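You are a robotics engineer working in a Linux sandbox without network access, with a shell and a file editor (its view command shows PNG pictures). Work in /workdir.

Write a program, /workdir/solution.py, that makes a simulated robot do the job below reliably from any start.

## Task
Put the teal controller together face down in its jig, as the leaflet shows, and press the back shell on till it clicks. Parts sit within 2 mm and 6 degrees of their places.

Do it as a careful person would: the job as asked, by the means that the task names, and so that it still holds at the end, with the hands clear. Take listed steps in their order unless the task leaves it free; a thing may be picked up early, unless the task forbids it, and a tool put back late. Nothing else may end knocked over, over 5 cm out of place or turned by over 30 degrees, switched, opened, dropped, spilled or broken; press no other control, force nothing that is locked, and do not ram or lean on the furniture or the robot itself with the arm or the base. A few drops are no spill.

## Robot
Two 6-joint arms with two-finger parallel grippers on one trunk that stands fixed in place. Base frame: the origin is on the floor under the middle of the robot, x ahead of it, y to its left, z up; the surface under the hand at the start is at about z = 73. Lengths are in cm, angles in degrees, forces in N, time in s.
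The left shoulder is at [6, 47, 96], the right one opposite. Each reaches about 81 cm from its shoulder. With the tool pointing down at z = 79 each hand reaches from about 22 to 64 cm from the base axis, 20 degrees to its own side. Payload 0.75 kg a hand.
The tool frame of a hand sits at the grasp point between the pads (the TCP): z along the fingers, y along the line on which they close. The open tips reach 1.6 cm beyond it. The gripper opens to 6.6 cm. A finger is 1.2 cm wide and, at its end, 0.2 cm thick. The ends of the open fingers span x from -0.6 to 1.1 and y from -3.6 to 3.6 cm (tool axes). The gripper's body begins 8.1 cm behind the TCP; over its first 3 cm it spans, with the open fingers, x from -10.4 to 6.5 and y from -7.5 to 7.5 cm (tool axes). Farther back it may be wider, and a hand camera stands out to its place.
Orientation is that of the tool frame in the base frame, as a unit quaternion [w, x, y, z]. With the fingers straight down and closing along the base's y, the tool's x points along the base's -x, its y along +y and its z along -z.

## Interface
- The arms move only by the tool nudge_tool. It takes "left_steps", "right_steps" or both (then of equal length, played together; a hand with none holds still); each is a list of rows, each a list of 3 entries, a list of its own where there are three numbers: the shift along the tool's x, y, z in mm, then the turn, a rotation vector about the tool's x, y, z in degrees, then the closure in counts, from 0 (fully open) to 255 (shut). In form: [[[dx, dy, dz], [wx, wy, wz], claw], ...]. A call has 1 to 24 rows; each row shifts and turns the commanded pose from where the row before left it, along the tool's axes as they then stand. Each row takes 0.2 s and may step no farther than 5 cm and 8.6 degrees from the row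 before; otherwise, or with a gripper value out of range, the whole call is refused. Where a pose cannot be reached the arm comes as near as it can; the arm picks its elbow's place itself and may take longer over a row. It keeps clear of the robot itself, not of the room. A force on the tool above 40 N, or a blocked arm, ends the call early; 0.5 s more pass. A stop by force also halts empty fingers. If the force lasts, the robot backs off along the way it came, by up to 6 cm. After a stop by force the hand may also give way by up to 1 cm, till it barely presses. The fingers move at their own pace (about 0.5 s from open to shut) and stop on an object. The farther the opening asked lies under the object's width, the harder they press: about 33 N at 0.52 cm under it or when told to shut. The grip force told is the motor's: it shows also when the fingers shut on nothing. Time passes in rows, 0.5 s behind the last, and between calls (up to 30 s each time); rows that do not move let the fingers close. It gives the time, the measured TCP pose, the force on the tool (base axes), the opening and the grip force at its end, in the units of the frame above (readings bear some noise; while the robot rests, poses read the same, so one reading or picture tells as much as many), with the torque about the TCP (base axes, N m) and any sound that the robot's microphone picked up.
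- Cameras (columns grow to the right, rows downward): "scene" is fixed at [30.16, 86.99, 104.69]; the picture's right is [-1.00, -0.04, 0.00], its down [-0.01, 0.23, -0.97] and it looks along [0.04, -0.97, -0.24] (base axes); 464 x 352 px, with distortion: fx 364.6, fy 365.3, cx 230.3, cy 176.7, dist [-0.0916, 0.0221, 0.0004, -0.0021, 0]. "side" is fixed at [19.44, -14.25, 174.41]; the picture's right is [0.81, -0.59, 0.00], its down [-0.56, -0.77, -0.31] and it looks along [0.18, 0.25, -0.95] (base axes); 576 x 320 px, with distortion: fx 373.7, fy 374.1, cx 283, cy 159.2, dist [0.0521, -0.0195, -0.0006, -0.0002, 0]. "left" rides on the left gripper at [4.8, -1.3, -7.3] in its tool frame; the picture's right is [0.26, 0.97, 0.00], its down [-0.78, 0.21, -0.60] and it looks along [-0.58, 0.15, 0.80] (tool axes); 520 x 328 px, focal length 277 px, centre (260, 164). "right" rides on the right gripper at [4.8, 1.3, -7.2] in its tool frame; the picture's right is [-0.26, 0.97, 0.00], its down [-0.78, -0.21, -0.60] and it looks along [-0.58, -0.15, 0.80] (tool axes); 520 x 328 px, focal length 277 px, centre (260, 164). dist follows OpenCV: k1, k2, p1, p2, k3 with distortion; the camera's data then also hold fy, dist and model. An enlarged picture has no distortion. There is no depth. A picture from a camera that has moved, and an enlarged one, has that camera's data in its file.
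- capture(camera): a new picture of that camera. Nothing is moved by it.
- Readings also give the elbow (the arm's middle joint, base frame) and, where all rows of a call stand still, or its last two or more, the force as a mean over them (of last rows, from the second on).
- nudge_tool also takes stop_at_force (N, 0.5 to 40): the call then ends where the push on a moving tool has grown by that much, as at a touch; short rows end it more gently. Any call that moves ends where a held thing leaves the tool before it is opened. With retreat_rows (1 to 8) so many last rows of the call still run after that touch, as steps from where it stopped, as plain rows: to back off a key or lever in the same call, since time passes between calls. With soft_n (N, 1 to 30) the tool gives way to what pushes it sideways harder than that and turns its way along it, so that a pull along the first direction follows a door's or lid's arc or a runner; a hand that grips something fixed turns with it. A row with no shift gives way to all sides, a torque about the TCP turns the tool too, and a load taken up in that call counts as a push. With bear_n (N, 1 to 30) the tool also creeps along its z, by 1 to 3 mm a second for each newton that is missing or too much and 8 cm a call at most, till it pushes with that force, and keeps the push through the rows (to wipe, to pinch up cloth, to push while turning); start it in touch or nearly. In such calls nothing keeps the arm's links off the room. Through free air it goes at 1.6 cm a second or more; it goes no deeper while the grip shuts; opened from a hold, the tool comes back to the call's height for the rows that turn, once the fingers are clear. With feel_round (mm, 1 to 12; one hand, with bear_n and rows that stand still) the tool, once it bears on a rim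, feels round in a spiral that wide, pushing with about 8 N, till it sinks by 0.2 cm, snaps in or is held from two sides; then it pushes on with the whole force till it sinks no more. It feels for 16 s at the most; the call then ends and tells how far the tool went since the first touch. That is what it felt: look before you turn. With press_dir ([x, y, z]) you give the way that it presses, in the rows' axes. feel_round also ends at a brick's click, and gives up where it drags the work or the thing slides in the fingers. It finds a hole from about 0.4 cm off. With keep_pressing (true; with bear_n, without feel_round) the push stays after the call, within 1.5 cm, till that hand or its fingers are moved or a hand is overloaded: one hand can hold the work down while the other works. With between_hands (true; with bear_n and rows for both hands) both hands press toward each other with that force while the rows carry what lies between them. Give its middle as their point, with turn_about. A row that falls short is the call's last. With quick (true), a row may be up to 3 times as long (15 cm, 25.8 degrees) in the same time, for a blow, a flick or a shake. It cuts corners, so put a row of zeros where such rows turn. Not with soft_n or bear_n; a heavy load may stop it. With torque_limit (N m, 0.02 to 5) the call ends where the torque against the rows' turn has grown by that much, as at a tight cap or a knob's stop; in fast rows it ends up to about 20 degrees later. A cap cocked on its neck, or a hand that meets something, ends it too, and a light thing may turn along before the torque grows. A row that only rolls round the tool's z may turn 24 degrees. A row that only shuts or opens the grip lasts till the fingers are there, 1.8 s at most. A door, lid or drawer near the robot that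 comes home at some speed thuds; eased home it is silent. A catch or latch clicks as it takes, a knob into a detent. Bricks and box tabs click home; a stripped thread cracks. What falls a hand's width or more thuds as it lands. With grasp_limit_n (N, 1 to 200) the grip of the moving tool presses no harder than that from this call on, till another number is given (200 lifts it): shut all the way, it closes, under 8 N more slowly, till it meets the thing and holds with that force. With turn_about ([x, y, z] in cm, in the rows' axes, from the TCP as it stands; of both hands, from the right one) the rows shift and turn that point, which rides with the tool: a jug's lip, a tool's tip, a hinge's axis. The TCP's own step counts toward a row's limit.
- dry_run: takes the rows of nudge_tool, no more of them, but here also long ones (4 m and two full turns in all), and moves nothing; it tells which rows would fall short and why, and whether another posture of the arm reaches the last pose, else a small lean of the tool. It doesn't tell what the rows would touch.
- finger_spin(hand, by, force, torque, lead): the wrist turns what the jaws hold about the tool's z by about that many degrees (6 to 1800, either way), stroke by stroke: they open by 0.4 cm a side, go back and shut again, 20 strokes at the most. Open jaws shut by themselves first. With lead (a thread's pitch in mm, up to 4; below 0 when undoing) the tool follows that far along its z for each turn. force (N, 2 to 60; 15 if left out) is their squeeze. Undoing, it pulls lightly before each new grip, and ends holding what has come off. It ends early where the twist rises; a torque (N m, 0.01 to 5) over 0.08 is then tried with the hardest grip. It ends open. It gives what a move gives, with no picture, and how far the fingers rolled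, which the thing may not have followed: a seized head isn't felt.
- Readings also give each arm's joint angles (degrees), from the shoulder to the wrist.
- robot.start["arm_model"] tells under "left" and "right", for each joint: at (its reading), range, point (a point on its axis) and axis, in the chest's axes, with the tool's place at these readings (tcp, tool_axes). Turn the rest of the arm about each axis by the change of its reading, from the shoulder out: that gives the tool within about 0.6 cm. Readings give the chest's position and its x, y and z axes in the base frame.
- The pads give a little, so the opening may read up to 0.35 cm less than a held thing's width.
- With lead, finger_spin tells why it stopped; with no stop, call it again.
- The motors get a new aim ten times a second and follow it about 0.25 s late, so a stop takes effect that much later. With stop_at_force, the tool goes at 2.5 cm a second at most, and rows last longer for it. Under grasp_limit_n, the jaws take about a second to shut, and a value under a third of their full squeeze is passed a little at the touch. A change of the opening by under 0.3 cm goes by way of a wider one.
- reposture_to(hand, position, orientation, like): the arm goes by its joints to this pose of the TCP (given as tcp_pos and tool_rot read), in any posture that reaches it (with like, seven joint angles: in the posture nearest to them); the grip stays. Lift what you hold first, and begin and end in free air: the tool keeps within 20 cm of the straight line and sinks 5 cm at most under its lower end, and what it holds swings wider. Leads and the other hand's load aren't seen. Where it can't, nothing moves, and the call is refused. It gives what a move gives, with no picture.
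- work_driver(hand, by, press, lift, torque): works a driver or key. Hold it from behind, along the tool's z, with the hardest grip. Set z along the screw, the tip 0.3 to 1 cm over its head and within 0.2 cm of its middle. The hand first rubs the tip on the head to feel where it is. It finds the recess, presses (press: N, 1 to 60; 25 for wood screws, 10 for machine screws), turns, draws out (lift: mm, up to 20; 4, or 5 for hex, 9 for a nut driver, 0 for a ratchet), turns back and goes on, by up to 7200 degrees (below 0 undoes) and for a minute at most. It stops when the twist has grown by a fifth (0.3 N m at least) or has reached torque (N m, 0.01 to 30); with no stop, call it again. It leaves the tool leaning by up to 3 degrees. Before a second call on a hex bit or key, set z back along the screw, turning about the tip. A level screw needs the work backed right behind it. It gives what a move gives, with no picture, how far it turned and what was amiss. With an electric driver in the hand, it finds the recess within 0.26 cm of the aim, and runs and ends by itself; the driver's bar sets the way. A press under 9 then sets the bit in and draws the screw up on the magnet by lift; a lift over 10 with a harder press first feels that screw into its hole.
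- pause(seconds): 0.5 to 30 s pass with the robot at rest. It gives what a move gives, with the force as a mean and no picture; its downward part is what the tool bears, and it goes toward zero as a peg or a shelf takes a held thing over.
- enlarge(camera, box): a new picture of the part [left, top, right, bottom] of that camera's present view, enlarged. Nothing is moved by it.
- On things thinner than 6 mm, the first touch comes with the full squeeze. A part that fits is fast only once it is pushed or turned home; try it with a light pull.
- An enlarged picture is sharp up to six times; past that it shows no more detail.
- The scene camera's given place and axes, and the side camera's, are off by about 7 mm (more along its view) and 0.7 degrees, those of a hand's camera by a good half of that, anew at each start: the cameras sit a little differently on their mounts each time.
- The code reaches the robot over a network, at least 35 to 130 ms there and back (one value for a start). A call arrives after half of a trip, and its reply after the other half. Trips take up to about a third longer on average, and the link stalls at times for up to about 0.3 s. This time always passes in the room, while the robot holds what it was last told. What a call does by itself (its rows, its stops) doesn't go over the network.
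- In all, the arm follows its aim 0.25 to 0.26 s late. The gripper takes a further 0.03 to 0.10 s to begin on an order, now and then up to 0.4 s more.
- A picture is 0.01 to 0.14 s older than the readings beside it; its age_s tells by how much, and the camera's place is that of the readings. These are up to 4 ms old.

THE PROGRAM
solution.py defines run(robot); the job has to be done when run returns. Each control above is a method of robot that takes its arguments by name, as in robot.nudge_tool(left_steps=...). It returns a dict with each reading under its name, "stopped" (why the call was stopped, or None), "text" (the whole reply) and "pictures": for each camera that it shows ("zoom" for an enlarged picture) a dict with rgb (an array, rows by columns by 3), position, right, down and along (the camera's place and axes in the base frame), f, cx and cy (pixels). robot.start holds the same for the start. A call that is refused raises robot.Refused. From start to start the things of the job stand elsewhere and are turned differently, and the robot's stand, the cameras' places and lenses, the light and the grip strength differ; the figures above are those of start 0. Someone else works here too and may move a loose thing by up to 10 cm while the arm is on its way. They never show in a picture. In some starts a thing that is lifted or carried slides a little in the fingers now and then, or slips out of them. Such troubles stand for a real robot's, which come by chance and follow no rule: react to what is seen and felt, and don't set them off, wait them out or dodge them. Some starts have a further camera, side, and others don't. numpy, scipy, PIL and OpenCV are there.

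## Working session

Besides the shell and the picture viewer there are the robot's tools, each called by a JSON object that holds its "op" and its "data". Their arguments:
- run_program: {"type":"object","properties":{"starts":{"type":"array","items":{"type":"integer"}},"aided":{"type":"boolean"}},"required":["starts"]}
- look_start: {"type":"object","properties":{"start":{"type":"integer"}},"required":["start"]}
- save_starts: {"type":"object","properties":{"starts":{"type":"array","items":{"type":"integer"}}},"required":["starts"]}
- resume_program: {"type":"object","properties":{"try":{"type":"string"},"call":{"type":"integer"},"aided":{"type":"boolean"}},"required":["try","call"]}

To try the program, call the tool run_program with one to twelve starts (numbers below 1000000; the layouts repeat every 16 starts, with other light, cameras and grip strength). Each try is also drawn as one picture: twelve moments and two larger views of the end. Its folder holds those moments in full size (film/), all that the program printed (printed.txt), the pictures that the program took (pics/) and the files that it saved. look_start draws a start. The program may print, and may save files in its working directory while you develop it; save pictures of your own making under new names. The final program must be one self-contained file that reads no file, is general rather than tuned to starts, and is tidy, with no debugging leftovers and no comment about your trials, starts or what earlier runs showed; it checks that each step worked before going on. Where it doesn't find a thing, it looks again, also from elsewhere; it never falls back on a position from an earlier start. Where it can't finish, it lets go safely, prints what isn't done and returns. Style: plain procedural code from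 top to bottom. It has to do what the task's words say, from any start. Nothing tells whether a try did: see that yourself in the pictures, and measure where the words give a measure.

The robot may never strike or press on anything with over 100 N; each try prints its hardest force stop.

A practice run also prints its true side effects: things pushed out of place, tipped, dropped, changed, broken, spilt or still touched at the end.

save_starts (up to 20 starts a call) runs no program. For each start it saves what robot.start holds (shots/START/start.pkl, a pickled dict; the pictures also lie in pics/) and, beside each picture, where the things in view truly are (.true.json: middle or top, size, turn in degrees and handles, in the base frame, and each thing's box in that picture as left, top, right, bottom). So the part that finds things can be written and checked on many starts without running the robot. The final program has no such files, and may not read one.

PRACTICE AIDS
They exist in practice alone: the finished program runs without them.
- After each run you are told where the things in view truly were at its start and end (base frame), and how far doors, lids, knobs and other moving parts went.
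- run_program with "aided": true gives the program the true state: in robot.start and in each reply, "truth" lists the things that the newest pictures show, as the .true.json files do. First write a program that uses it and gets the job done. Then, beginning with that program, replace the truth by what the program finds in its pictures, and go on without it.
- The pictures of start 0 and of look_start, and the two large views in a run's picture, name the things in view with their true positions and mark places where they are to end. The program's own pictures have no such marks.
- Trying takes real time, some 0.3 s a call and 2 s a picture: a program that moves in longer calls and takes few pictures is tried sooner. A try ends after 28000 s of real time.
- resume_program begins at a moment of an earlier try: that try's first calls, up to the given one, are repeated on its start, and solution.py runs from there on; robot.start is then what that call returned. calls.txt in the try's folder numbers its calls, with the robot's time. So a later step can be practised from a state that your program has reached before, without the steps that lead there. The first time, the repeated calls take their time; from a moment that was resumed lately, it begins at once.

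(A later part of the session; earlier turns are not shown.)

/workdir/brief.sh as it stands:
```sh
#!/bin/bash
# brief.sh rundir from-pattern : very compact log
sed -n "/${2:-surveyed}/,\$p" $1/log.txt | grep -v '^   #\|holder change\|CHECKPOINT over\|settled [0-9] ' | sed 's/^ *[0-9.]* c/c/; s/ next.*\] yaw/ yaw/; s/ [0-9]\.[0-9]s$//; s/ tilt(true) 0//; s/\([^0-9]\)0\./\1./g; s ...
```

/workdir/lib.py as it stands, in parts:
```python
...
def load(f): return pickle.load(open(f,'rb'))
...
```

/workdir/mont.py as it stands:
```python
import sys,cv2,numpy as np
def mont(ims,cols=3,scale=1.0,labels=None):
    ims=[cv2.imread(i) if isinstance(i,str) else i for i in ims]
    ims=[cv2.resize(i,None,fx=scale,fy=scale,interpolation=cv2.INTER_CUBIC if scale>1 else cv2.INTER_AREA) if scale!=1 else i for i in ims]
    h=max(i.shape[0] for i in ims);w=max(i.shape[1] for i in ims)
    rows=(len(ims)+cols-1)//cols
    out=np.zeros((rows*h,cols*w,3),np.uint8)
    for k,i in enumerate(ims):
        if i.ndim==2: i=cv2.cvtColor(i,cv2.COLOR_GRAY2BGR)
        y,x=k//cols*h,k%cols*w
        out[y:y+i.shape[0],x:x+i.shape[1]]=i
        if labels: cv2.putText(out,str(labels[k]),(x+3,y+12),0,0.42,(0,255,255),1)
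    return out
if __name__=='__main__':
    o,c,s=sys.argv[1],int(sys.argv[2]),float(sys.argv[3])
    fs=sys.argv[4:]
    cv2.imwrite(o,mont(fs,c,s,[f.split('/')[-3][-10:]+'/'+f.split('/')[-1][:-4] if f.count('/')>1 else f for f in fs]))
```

```bash
cd /workdir && ./brief.sh runs/042_start66 "done motor" 120 | cut -c1-115
```

```text
c567 CHECKPOINT done motor
c567 PLAN back .5 right lean 25 5.8
c570 #133 back r r1.5 q .95 s .86 p 1.00 sh .76 yaw .3 z -.08
c573 #134 back r r.6 q .94 s .85 p 1.00 sh .72 yaw .3 z -.06
c583 shut 5.73 17.8 grip error [-.04 . -.08 -.25 .14 -.45]
c585 #135 back r r.3 q .95 s .86 p 1.00 sh .51 yaw 94.5 tilt .3 
c585 held change [.02 .01 .07 1.34 .62 -.08] o 5.73
c588 #136 back r r.3 q .94 s .85 p 1.00 sh .51 yaw -91.0 tilt 2.7 
c588 held change [.05 .09 .19 -.57 2.58 -1.48] o 5.73
c589 #137 jig r r2.0 q .68 s .79 p .73 sh .26 yaw -88.0 tilt 3.6 
c589 jig change [-.07 -.18 .14 -2.7 1.83 .99]
c599 above [-.41 .47 .76 -2.2 -1.2 .2] [-1. 1.]
c600 sunk [-.35 .38 .26 -2.56 -1.12 .02] [-8.2 -5. 4.3]
c601 stroke [-.02 -.17 .17 -3. -1.1 .03] [6.1 4. 6.]
c602 stroke [.04 -.25 .17 -3.12 -1.7 .21] [-1.1 2.2 6.6]
c603 stroke [.05 -.28 .14 -2.12 -1.31 .15] [1.2 2.7 6.5]
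c604 stroke [.06 -.31 .08 -1.31 -.76 .21] [. 1.9 6.8]
c605 stroke [.07 -.33 .04 -.63 -.6 .16] [.6 2.6 6.9]
c606 stroke [-.19 -.13 -.05 -.04 .22 -.52] [-13.2 -8.8 10.5]
c607 stroke [-.13 -.23 -.11 .22 -.28 .25] [-3. -1.5 15.1]
c612 #138 under [.31 -.3 -.21 2.14 -2.31 .22] s .85 sh .84
c613 #139 back r r.4 q .92 s .83 p 1.00 sh 1.00 yaw -.1 z .03
c613 SEATED back [-.49 .01 -. 1.23 -.23 .56] .04 [75.8, 77.5] 0
c615 #140 under [-.02 .07 .03 1.01 -.89 .24] s .79 sh .82
c616 #141 back r r.4 q .92 s .83 p 1.00 sh .80 yaw -1.0 z -.23
c616 SEATED back [-.51 . . -1.47 -1.02 -.58] -.24 [75.8, 77.5] 0
c616 PLAN back 33.6 right lean 5 5.8
c618 #142 back r r1.5 q .96 s .87 p 1.00 sh .58 yaw -.1 z .01
c621 #143 back r r.6 q .92 s .83 p 1.00 sh .60 yaw .2 z .16
c631 settled 10 [.77 -.31 -1.16 .21 -.46 -.03]
c632 shut 5.73 20.1 grip error [.01 . -.06 1.07 .51 -.01]
c634 #144 back r r.3 q .94 s .85 p 1.00 sh .45 yaw -87.1 tilt .1 
c634 held change [-.07 .03 .14 .94 -2.07 -.48] o 5.73
c646 DEVIATE right aim [34.86 71. 23. 7.05 87.92 121.3] q [35.59 70.31 25.7 7.2 84.41 121.82] []
c647 DEVIATE right aim [35.07 67.09 25.02 6.95 87.47 121.97] q [35.26 70.11 20.61 7.05 90.52 121.91] []
c652 DEVIATE right aim [35.54 68.92 27.05 6.92 83.54 121.72] q [35.46 70.72 22.7 6.92 86.68 121.64] []
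c661 BLOCKED [.03 .96 -1.75 .01 1.32 -.04] [-5.64 9.19 -.75 1.43 -1.99 .23]
c662 DEVIATE right aim [35.44 67.76 24.34 7.06 88.56 122.07] q [35.48 70.8 17.49 7.18 92.8 121.92] []
c673 BLOCKED [.31 1.08 -1.65 .08 1.33 .35] [-8.48 9.02 4.55 2.02 -2.65 .42]
c689 BLOCKED [.01 1.08 -1.28 .04 1.57 .23] [-7.97 11.44 4.12 2.44 -3.07 .23]
c709 BLOCKED [.37 1.64 -1.57 .21 1.58 .1] [-8.02 11.37 4.76 2.3 -3.23 .31]
c718 DEVIATE right aim [35.69 71. 23. 7.25 88.62 121.89] q [35.35 69.37 26.69 7.16 86.92 121.42] []
c733 unsettled
c733 above [.42 -.99 -.1 -5.16 -2.63 -.15] [-1. 1.]
c734 sunk [.42 -.98 -.09 -5.12 -2.53 -.2] [-3.4 -2.3 2.6]
c735 stroke [.29 -.87 -.15 -4.25 -2.45 -.12] [-5.4 -5. 7.6]
c736 stroke [.39 -.93 -.16 -4.43 -2.82 .39] [2.8 3.2 9.8]
c737 stroke [.37 -.89 -.19 -3.47 -2.41 .42] [-2.2 -.8 10.3]
c738 stroke [.4 -.87 -.22 -2.77 -2.04 .54] [6.4 5.9 12.]
c739 stroke [.39 -.88 -.22 -1.94 -1.63 .56] [-9.1 -7.4 8.2]
c740 stroke [. -.33 -.25 -.86 -.55 -1.42] [-2.3 -2. 16.1]
c741 stroke [.05 -.39 -.25 -.46 -.65 -.32] [-9.2 -5.2 15.8]
c746 #145 under [-.12 .14 -.47 .43 .58 -1.27] s .60 sh .84
c747 #146 back r r.4 q .57 s .52 p .99 sh 1.00 yaw 9.5 tilt(true) 8 z 1.52
c749 #147 under [.01 -.04 .05 -.38 -.19 -.3] s .84 sh .87
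c750 #148 back r r.4 q .69 s .64 p 1.00 sh 1.00 yaw 8.0 tilt(true) 8 z 1.62
c750 SEATED back [-.29 -.5 -. -1.89 -7.02 1.7] 1.26 [75.4, 78.0] 8
c750 PLAN back .9 right lean 25 5.8
c752 #149 back r r1.5 q .85 s .76 p 1.00 sh .56 yaw 5.2 tilt(true) 8 z 1.56
c755 #150 back r r.6 q .84 s .75 p 1.00 sh .54 yaw 4.1 tilt(true) 8 z 1.26
c760 shut .0 26.4 grip error [.05 . -.86 -.95 -.67 .6]
c762 PLAN back 1.1 right lean 30 5.8
c764 #151 back r r1.5 q .89 s .80 p .93 sh .66 yaw 1.9 tilt(true) 7 z 1.96
c764 lies otherwise [.11 -.11 -.36 21.1 6.13 10.17]
c764 PLAN back 10.1 right lean 45 5.8
c766 #152 back r r1.5 q .85 s .76 p .97 sh .71 yaw -3.0 tilt(true) 7 z 1.22
c766 lies otherwise [-1.73 .38 .33 7.59 10.8 7.96]
c766 PLAN back inf left lean -20 5.8
c766 SHOVE back inf
c767 END
```

```bash
cd /workdir && cat > t8.py <<'E'
import glob,pickle,numpy as np,cv2,sys
def grain(im):
    d=(im[:,2:]-im[:,:-2])/2
    d=(d[:-3]+d[1:-2]*0+d[3:])[::1]  # unused
    s=cv2.blur(im,(1,3)); sl=(s[:,2:]-s[:,:-2])/2
    dd=sl[6:]-sl[:-6]
    return np.median(np.linalg.norm(dd,axis=2))/2**.5
for d in sorted(glob.glob('runs/032_*')+glob.glob('runs/04[12]_*')):
    out={}
    for f in sorted(glob.glob(d+'/o/*.pkl'))[::4]:
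        v=pickle.load(open(f,'rb'))['view']; im=v['image'].astype('f4')
        out.setdefault(v['hand'],[]).append((im.mean(),grain(im),v['f']/277))
    print(d[5:],*['%s mean %.0f grain %.2f (%.2f-%.2f) rel %.3f'%(h[0],np.median([x[0] for x in o]),np.median([x[1] for x in o]),min(x[1] for x in o),max(x[1] for x in o),np.median([x[1]/(x[0]+20) for x in o])) for h,o in sorted(out.items())])
E
python3 t8.py; grep DEVIATE runs/042_start74/log.txt | head -5 | cut -c1-170
```

```text
032_start48 l mean 60 grain 1.29 (1.07-1.61) rel 0.017 r mean 65 grain 0.92 (0.79-1.17) rel 0.011
032_start49 l mean 56 grain 1.46 (1.21-1.74) rel 0.019 r mean 78 grain 2.25 (1.92-2.44) rel 0.024
032_start52 l mean 65 grain 1.16 (0.93-1.36) rel 0.014 r mean 62 grain 0.68 (0.51-0.83) rel 0.008
032_start55 l mean 71 grain 1.44 (1.24-1.72) rel 0.016 r mean 71 grain 1.35 (1.11-1.52) rel 0.015
032_start56 l mean 52 grain 1.71 (1.55-1.84) rel 0.023 r mean 55 grain 0.73 (0.58-0.93) rel 0.009
032_start57 l mean 76 grain 0.83 (0.65-1.09) rel 0.009 r mean 66 grain 1.30 (1.14-1.59) rel 0.016
032_start59 l mean 69 grain 0.88 (0.80-1.03) rel 0.011 r mean 76 grain 1.39 (1.16-1.65) rel 0.015
032_start60 l mean 74 grain 1.43 (1.17-1.57) rel 0.015 r mean 74 grain 1.56 (1.36-1.92) rel 0.017
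032_start61 l mean 60 grain 1.12 (1.01-1.26) rel 0.014 r mean 50 grain 1.11 (0.95-1.36) rel 0.016
032_start69 l mean 63 grain 1.64 (1.40-1.94) rel 0.020 r mean 61 grain 0.99 (0.82-1.26) rel 0.013
041_start102 l mean 57 grain 1.30 (1.09-1.50) rel 0.016 r mean 59 grain 0.60 (0.50-0.83) rel 0.008
042_start66 l mean 46 grain 1.10 (1.08-1.30) rel 0.017 r mean 62 grain 0.73 (0.58-1.03) rel 0.009
042_start67 l mean 76 grain 2.03 (2.00-2.06) rel 0.021 r mean 31 grain 1.74 (1.70-2.08) rel 0.034
042_start74 l mean 43 grain 0.51 (0.50-0.73) rel 0.008 r mean 54 grain 1.49 (1.35-1.80) rel 0.020
042_start75 l mean 54 grain 0.99 (0.96-1.01) rel 0.014 r mean 52 grain 0.55 (0.51-0.77) rel 0.008
042_start78 l mean 73 grain 1.25 (1.07-1.52) rel 0.014 r mean 78 grain 0.76 (0.61-1.11) rel 0.008
042_start79 l mean 74 grain 1.82 (1.57-2.09) rel 0.019 r mean 66 grain 1.23 (1.07-1.57) rel 0.015
 799.8 c499 DEVIATE right aim [ 52.23  39.73  88.32 -46.97  37.12 -93.6 ] q [ 52.49  41.28  87.41 -50.67  36.99 -88.99] []
 803.4 c503 DEVIATE right aim [ 51.8   46.81  82.92 -58.47  33.2  -82.41] q [ 51.94  46.59  82.31 -61.36  33.97 -78.78] []
 804.4 c504 DEVIATE right aim [ 51.77  48.68  82.33 -59.32  32.54 -81.21] q [ 51.94  48.69  81.47 -62.55  33.49 -77.16] []
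 806.2 c507 DEVIATE right aim [ 52.04  49.27  82.32 -59.89  32.45 -80.67] q [ 51.96  49.22  81.21 -63.29  33.08 -76.41] []
 807.8 c509 DEVIATE right aim [ 52.11  48.48  82.32 -59.4   32.61 -81.03] q [ 52.04  49.21  81.02 -62.58  33.41 -77.29] []
```

```bash
cd /workdir && python3 mont.py /tmp/m.png 3 0.75 runs/042_start66/o/13{6,7}.jpg runs/042_start74/o/{097,099,100,101,117,122,124}.jpg
```

```text
(no output)
```

View /tmp/m.png

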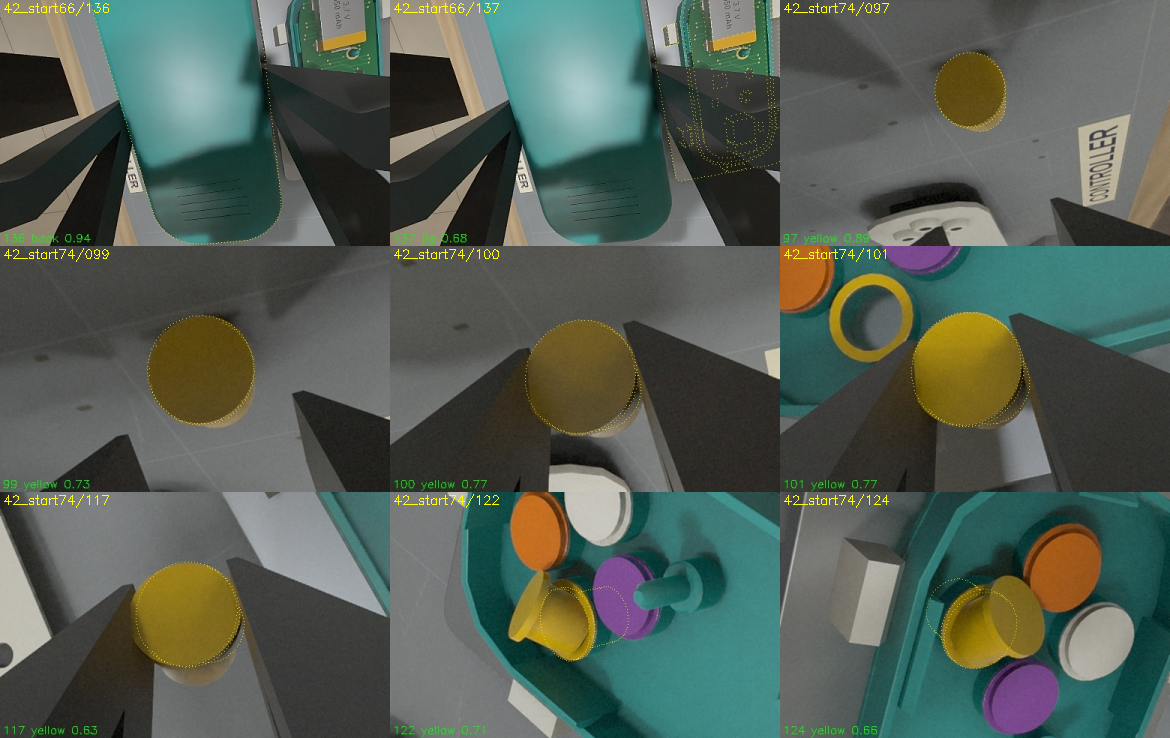

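```bash
cd /workdir && ls && wc -l src/*.py harness.py && cat src/a_motion.py
```

```text
__pycache__
an1.py
an2.py
an3.py
brief.sh
build.py
cal1.py
cal2.py
cal2x.py
chk.sh
dev.py
ed.py
exp_hook.py
harness.py
head.txt
last.sh
lay.py
lib.py
m1.py
m2.py
m3.py
m4.py
m5.py
m6.py
m7.py
mfit.py
mont.py
pics
plot.py
res.sh
runs
shots
show.sh
solution.py
src
src_bak1
src_bak2
src_bak3
start0
stub.py
sumry.py
t1.py
t10.py
t11.py
t2.py
t20.py
t21.py
t22.py
t23.py
t3.py
t30.py
t31.py
t32.py
t33.py
t34.py
t35.py
t4.py
t5.py
t6.py
t7.py
t8.py
t9.py
tools.py
v
   295 src/a_motion.py
   195 src/b_models.py
   330 src/c_vision.py
   352 src/d_plan.py
   295 src/e_find.py
   401 src/f_handle.py
   103 src/g_run.py
   101 harness.py
  2072 total
import itertools
import re

import cv2
import numpy as np

inv, norm = np.linalg.inv, np.linalg.norm
HANDS = ("left", "right")
RAD = np.pi / 180


# ---------------------------------------------------------------- geometry

def turn(v):
    """Rotation matrix of a rotation vector in degrees."""
    return cv2.Rodrigues(np.array(v, float) * RAD)[0]


def turn_of(R):
    """Rotation vector, in degrees, of a rotation matrix."""
    s = np.array([R[2, 1] - R[1, 2], R[0, 2] - R[2, 0], R[1, 0] - R[0, 1]]) / 2
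    c = (np.trace(R) - 1) / 2
    if c < -0.99:
        return cv2.Rodrigues(np.ascontiguousarray(R))[0].ravel() / RAD
    return s * np.arctan2(norm(s), c) / (norm(s) + 1e-15) / RAD


def pose(p=(0, 0, 0), v=(0, 0, 0)):
    T = np.eye(4)
    T[:3, :3], T[:3, 3] = turn(v), p
    return T


def flat(x, y, z, yaw=0):
    return pose((x, y, z), (0, 0, yaw))


def twist(T):
    return np.r_[T[:3, 3], turn_of(T[:3, :3])]


def apply(T, P):
    return np.asarray(P, float) @ T[:3, :3].T + T[:3, 3]


def raised(T, dz):
    return pose((0, 0, dz)) @ T


def yaw_of(T):
    return np.arctan2(T[1, 0], T[0, 0]) / RAD


def tilt_of(T):
    return np.arccos(np.clip(T[2, 2], -1, 1)) / RAD


def wrap(a, period=360):
    return (a + period / 2) % period - period / 2


def skew(v):
    return np.array([[0, -v[2], v[1]], [v[2], 0, -v[0]], [-v[1], v[0], 0]])


def adjoint(T):
    """Carries a small motion (cm, degrees) from the frame T to its parent frame."""
    R = T[:3, :3]
    return np.block([[R, skew(T[:3, 3]) @ R * RAD], [np.zeros((3, 3)), R]])


# ---------------------------------------------------------------- the arms

SHOULDER = {"left": np.array([6, 47, 96.]), "right": np.array([6, -47, 96.])}
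SIGN = {"left": np.array([-1, 1, 1, -1, 1, -1.]), "right": np.ones(6)}
LOW = np.array([-120, -80, 27, -120, 12, -170.])
HIGH = np.array([120, 67, 172, 120, 122, 170.])
UPPER_ARM, FOREARM, HAND = np.array([5.955, 0, 30]), 30.0, 19.975
TOOL_AXES = np.array([[0, 0, 1.], [0, 1, 0], [-1, 0, 0]])
FULL_OPEN = 6.6
DRAG = np.array([.09, .82, .22, .1, .1, .06])      # how far a sliding joint trails its command
STIFFNESS = np.array([200, 200, 200, 26, 26, 26])   # N m per radian

ARM = {}        # each arm's calibration, readings, last command and load
PLACE = {}      # pose of each loose thing, as last seen
STATUS = {}     # of each part: "loose", "lost", "laid" (let go at its seat) or "fitted"
CLICKS = []     # times at which a catch was heard to take, since one last popped open


class Mishap(Exception):
    """A move didn't go as planned: it was out of reach, the hand was stopped, or its load slipped out."""


def chain(hand, q):
    """Tool pose at joint angles q, with each joint's axis and a point on it."""
    a = SIGN[hand] * q
    R0 = turn([0, 0, a[0]])
    R1 = R0 @ turn([0, a[1], 0])
    R2 = R1 @ turn([0, a[2] - 90, 0])
    R3 = R2 @ turn([a[3], 0, 0])
    R4 = R3 @ turn([0, a[4], 0])
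    R5 = R4 @ turn([a[5], 0, 0])
    elbow = SHOULDER[hand] + R1 @ UPPER_ARM
    wrist = elbow + R2[:, 0] * FOREARM
    T = np.eye(4)
    T[:3, :3], T[:3, 3] = R5 @ TOOL_AXES, wrist + R5[:, 0] * HAND
    axes = np.array([R0[:, 2], R1[:, 1], R2[:, 1], R3[:, 0], R4[:, 1], R5[:, 0]]) * SIGN[hand][:, None]
    return T, axes, np.array([SHOULDER[hand]] * 2 + [elbow] + [wrist] * 3)


def jacobian(hand, q, point):
    """Motion (cm, degrees) of a point of the hand per degree of each joint."""
    _, axes, on = chain(hand, q)
    return np.vstack([np.cross(axes, point - on).T * RAD, axes.T])


def base_error(hand, cal):
    return pose(SHOULDER[hand] + cal[6:9], cal[9:12]) @ pose(-SHOULDER[hand])


def tool_at(hand, q=None):
    """Calibrated tool pose at the readings q (the present ones if left out)."""
    arm = ARM[hand]
    return base_error(hand, arm["cal"]) @ chain(hand, (arm["q"] if q is None else q) + arm["cal"][:6])[0]


def joints_for(hand, T):
    """Readings at which the tool has the pose(s) T; NaN where they are out of reach."""
    cal = ARM[hand]["cal"]
    T = inv(base_error(hand, cal)) @ T
    w = T[..., :3, 3] - HAND * T[..., :3, 2] - SHOULDER[hand]
    d, upper = norm(w, axis=-1), norm(UPPER_ARM)
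    swing, rise = np.arctan2(w[..., 1], w[..., 0]), np.arcsin(w[..., 2] / d)
    with np.errstate(invalid="ignore"):
        up = np.arccos((upper ** 2 + d ** 2 - FOREARM ** 2) / (2 * upper * d))
        dip = np.arccos((FOREARM ** 2 + d ** 2 - upper ** 2) / (2 * FOREARM * d)) - rise
    q2 = np.pi / 2 - rise - up - np.arctan2(UPPER_ARM[0], UPPER_ARM[2])
    cs, ss, cd, sd = np.cos(swing), np.sin(swing), np.cos(dip), np.sin(dip)
    fore = np.stack([np.stack(r, -1) for r in ((cd * cs, cd * ss, -sd), (-ss, cs, 0 * cs), (sd * cs, sd * ss, cd))], -2)
    M = fore @ T[..., :3, :3] @ TOOL_AXES.T
    q = np.stack([swing, q2, np.pi / 2 - q2 + dip, np.arctan2(M[..., 1, 0], -M[..., 2, 0]),
                  np.arccos(np.clip(M[..., 0, 0], -1, 1)), np.arctan2(M[..., 0, 1], M[..., 0, 2])], -1)
    return SIGN[hand] * q / RAD - cal[:6]


def read_pose(reply, hand):
    w, *v = reply[hand + "_tool_rot"]
    return pose(reply[hand + "_tcp_pos"], np.array(v) / norm(v) * 2 * np.arctan2(norm(v), w) / RAD)


def take_readings(reply):
    """Blends the rounded joint, elbow and tool readings into finer joint angles."""
    for hand in HANDS:
        q = np.delete(np.array(reply[hand + "_joint angles"], float), 2)
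        T, _, on = chain(hand, q)
        read = read_pose(reply, hand)
        J, elbow = jacobian(hand, q, T[:3, 3]), jacobian(hand, q, on[2])[:3] * [1, 1, 0, 0, 0, 0]
        A = np.vstack([np.eye(6) / .03, J[:3] / .008, J[3:] / .04, elbow / .03])
        b = np.r_[np.zeros(6), (read[:3, 3] - T[:3, 3]) / .008, turn_of(read[:3, :3] @ T[:3, :3].T) / .04,
                  (reply[hand + "_elbow"] - on[2]) / .03]
        ARM[hand].update(q=q + np.linalg.lstsq(A, b, rcond=None)[0], opening=reply[hand + "_opening"],
                         force=np.array(reply[hand + "_ft_force"]), fresh=True)


def set_up_arms(robot):
    for hand in HANDS:
        ARM[hand] = dict(cal=np.zeros(18), claw=0, sent=read_pose(robot.start, hand),
                         sag=np.array([0, -.55, .2, 0, -.2, 0.]), shifts=[], focal=robot.start["pictures"][hand]["f"],
                         balance=np.ones(3, np.float32), load=None, troubled=False)
    take_readings(robot.start)
    for arm in ARM.values():
        arm["aim"] = arm["q"].copy()


def send(robot, hand, aims, pace=3.0, claw=None, give=4, **options):
    """Commands a path of joint aims at pace (cm a row); the joints may miss them by give (degrees)."""
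    arm = ARM[hand]
    arm["claw"] = arm["claw"] if claw is None else claw
    aims = spaced(hand, np.clip(aims, LOW - 4, HIGH + 4), pace)
    for first in range(0, len(aims), 24):
        rows = []
        for aim in aims[first:first + 24]:
            T = chain(hand, aim)[0]
            step = twist(inv(arm["sent"]) @ T)
            rows.append([(step[:3] * 10).tolist(), step[3:].tolist(), int(arm["claw"])])
            arm["sent"], arm["aim"] = T, aim
        reply = robot.nudge_tool(**{hand + "_steps": rows}, **options)
        take_readings(reply)
        for sound in re.findall("snap|click|pop", reply["text"].partition("heard:")[2]):
            CLICKS[:] = [] if sound == "pop" else CLICKS + [reply["time_s"]]
        astray = "out of reach" in reply["text"] or abs(arm["aim"] - arm["q"] - arm["sag"]).max() > give
        if reply["stopped"] or astray:
            arm["aim"] = arm["q"] + arm["sag"] * (not reply["stopped"])
            arm["sent"] = chain(hand, arm["aim"])[0]
        slipped = arm["load"] and (arm["opening"] < arm["width"] - .7 or "left the tool" in reply["text"])
        if slipped:
            log("SLIPPED", arm["load"], arm["opening"], tool_at(hand)[:3, 3])
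            note_release(hand, "lost")
        if reply["stopped"] or astray or slipped:
            arm["troubled"] = True
            raise Mishap


def note_release(hand, status):
    """Notes where the hand's load has left it."""
    arm = ARM[hand]
    PLACE[arm["load"]], STATUS[arm["load"]], arm["load"] = tool_at(hand) @ arm["held"], status, None


def spaced(hand, aims, pace):
    """Fills a path of joint aims up so that no row is longer than pace (cm)."""
    out, last = [], ARM[hand]["aim"]
    for aim in aims:
        span = aim - last
        step = abs(jacobian(hand, last + span / 2, chain(hand, last + span / 2)[0][:3, 3]) @ span)
        count = int(max(norm(step[:3]) / pace, norm(step[3:]) / 7, abs(span).max() / 7)) + 1
        out += [last + span * k / count for k in range(1, count + 1)]
        last = aim
    return out


def learn_sag(hand, way, gain):
    """Corrects how far the joints sag. way: how each last slid, 0 for those that stayed within their friction."""
    arm = ARM[hand]
    lag = arm["aim"] - arm["q"] - arm["sag"]
    arm["sag"] = arm["sag"] + gain * np.clip(lag - np.where(way, way * DRAG, np.clip(lag, -DRAG, DRAG)), -.8, .8)


def slide(robot, hand, change, pace=3.0, free=True):
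    """Moves the joints by change; those with no change are left stuck in their friction.

    free: the hand touches nothing, so the move tells how far the joints sag.
    """
    arm = ARM[hand]
    before = arm["q"].copy()
    taut = before + arm["sag"] + np.sign(change) * DRAG
    send(robot, hand, [taut, taut + change] if abs(change).max() > 1.2 else [taut + change], pace)
    if free:
        learn_sag(hand, np.sign(arm["q"] - before) * (abs(arm["q"] - before) > .1), .35)


def ease(robot, hand):
    """Stops pushing, without moving."""
    send(robot, hand, [ARM[hand]["q"] + ARM[hand]["sag"]])


def hand_jacobian(hand, point):
    """Motion of a point given in the tool's frame, per degree of each joint."""
    q = ARM[hand]["q"] + ARM[hand]["cal"][:6]
    return jacobian(hand, q, apply(chain(hand, q)[0], point))


def bearing(hand, point, force):
    """How far the joints' aims must lead for a point of the tool to push with this force (N, base axes)."""
    lead = hand_jacobian(hand, point)[:3].T @ force / (100 * RAD ** 2 * STIFFNESS)
    return lead + np.tanh(lead / .1) * DRAG


def settle(robot, hand, target, within, point, along=None):
    """Brings a point of the tool to where it lies in the pose target. The joints land with some scatter,
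    so it tries again and again, and takes a little less care each time.

    within: the tolerances along the fingers' width, along their closing line and in height (cm), and in turn (degrees).
    along: sideways errors are reckoned from the line through the target in this direction.
    """
    W = np.eye(6)
    W[:2, :2] = turn([0, 0, 90 - np.arctan2(target[1, 1], target[0, 1]) / RAD])[:2, :2]
    if along is not None:
        W[:2, 2] = -W[:2, :2] @ along[:2] / along[2]
    W /= np.array(within)[[0, 1, 2, 3, 3, 3], None]
    creeping, sag = along is None, ARM[hand]["sag"]
    for attempt in range(20):
        T = tool_at(hand)
        miss = W @ np.r_[apply(target, point) - apply(T, point), turn_of(target[:3, :3] @ T[:3, :3].T)]
        if max(norm(miss[:2]), abs(miss[2]), norm(miss[3:])) < 1 + (attempt / 12) ** 2 and not creeping:
            log("settled", attempt, miss)
            trace(attempt > 10)
            return True
        J, options = W @ hand_jacobian(hand, point), []
        for used in itertools.product((1,), (0, 1), (0, 1), (1,), (1,), (1,)):
            A = J * used
            change = np.linalg.solve(A.T @ A + np.eye(6) * .02, A.T @ miss)
            options.append((((miss - A @ change) ** 2).sum() + .4 * used[1] + .1 * used[2] + .02 * change @ change, change))
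        change = min(options, key=lambda option: option[0])[1]
        creeping = along is None and change[1] != 0
        trace(None, "miss", miss, "q", ARM[hand]["q"], "change", change, "sag", ARM[hand]["sag"])
        slide(robot, hand, change)
        if abs(ARM[hand]["sag"] - sag).max() > 1.5:     # no joint sags that much more: the hand has met something
            log("BLOCKED", ARM[hand]["sag"] - sag, miss)
            trace(True)
            ARM[hand].update(sag=sag, troubled=True)
            raise Mishap
    log("unsettled")
    trace(True)
    return False
```

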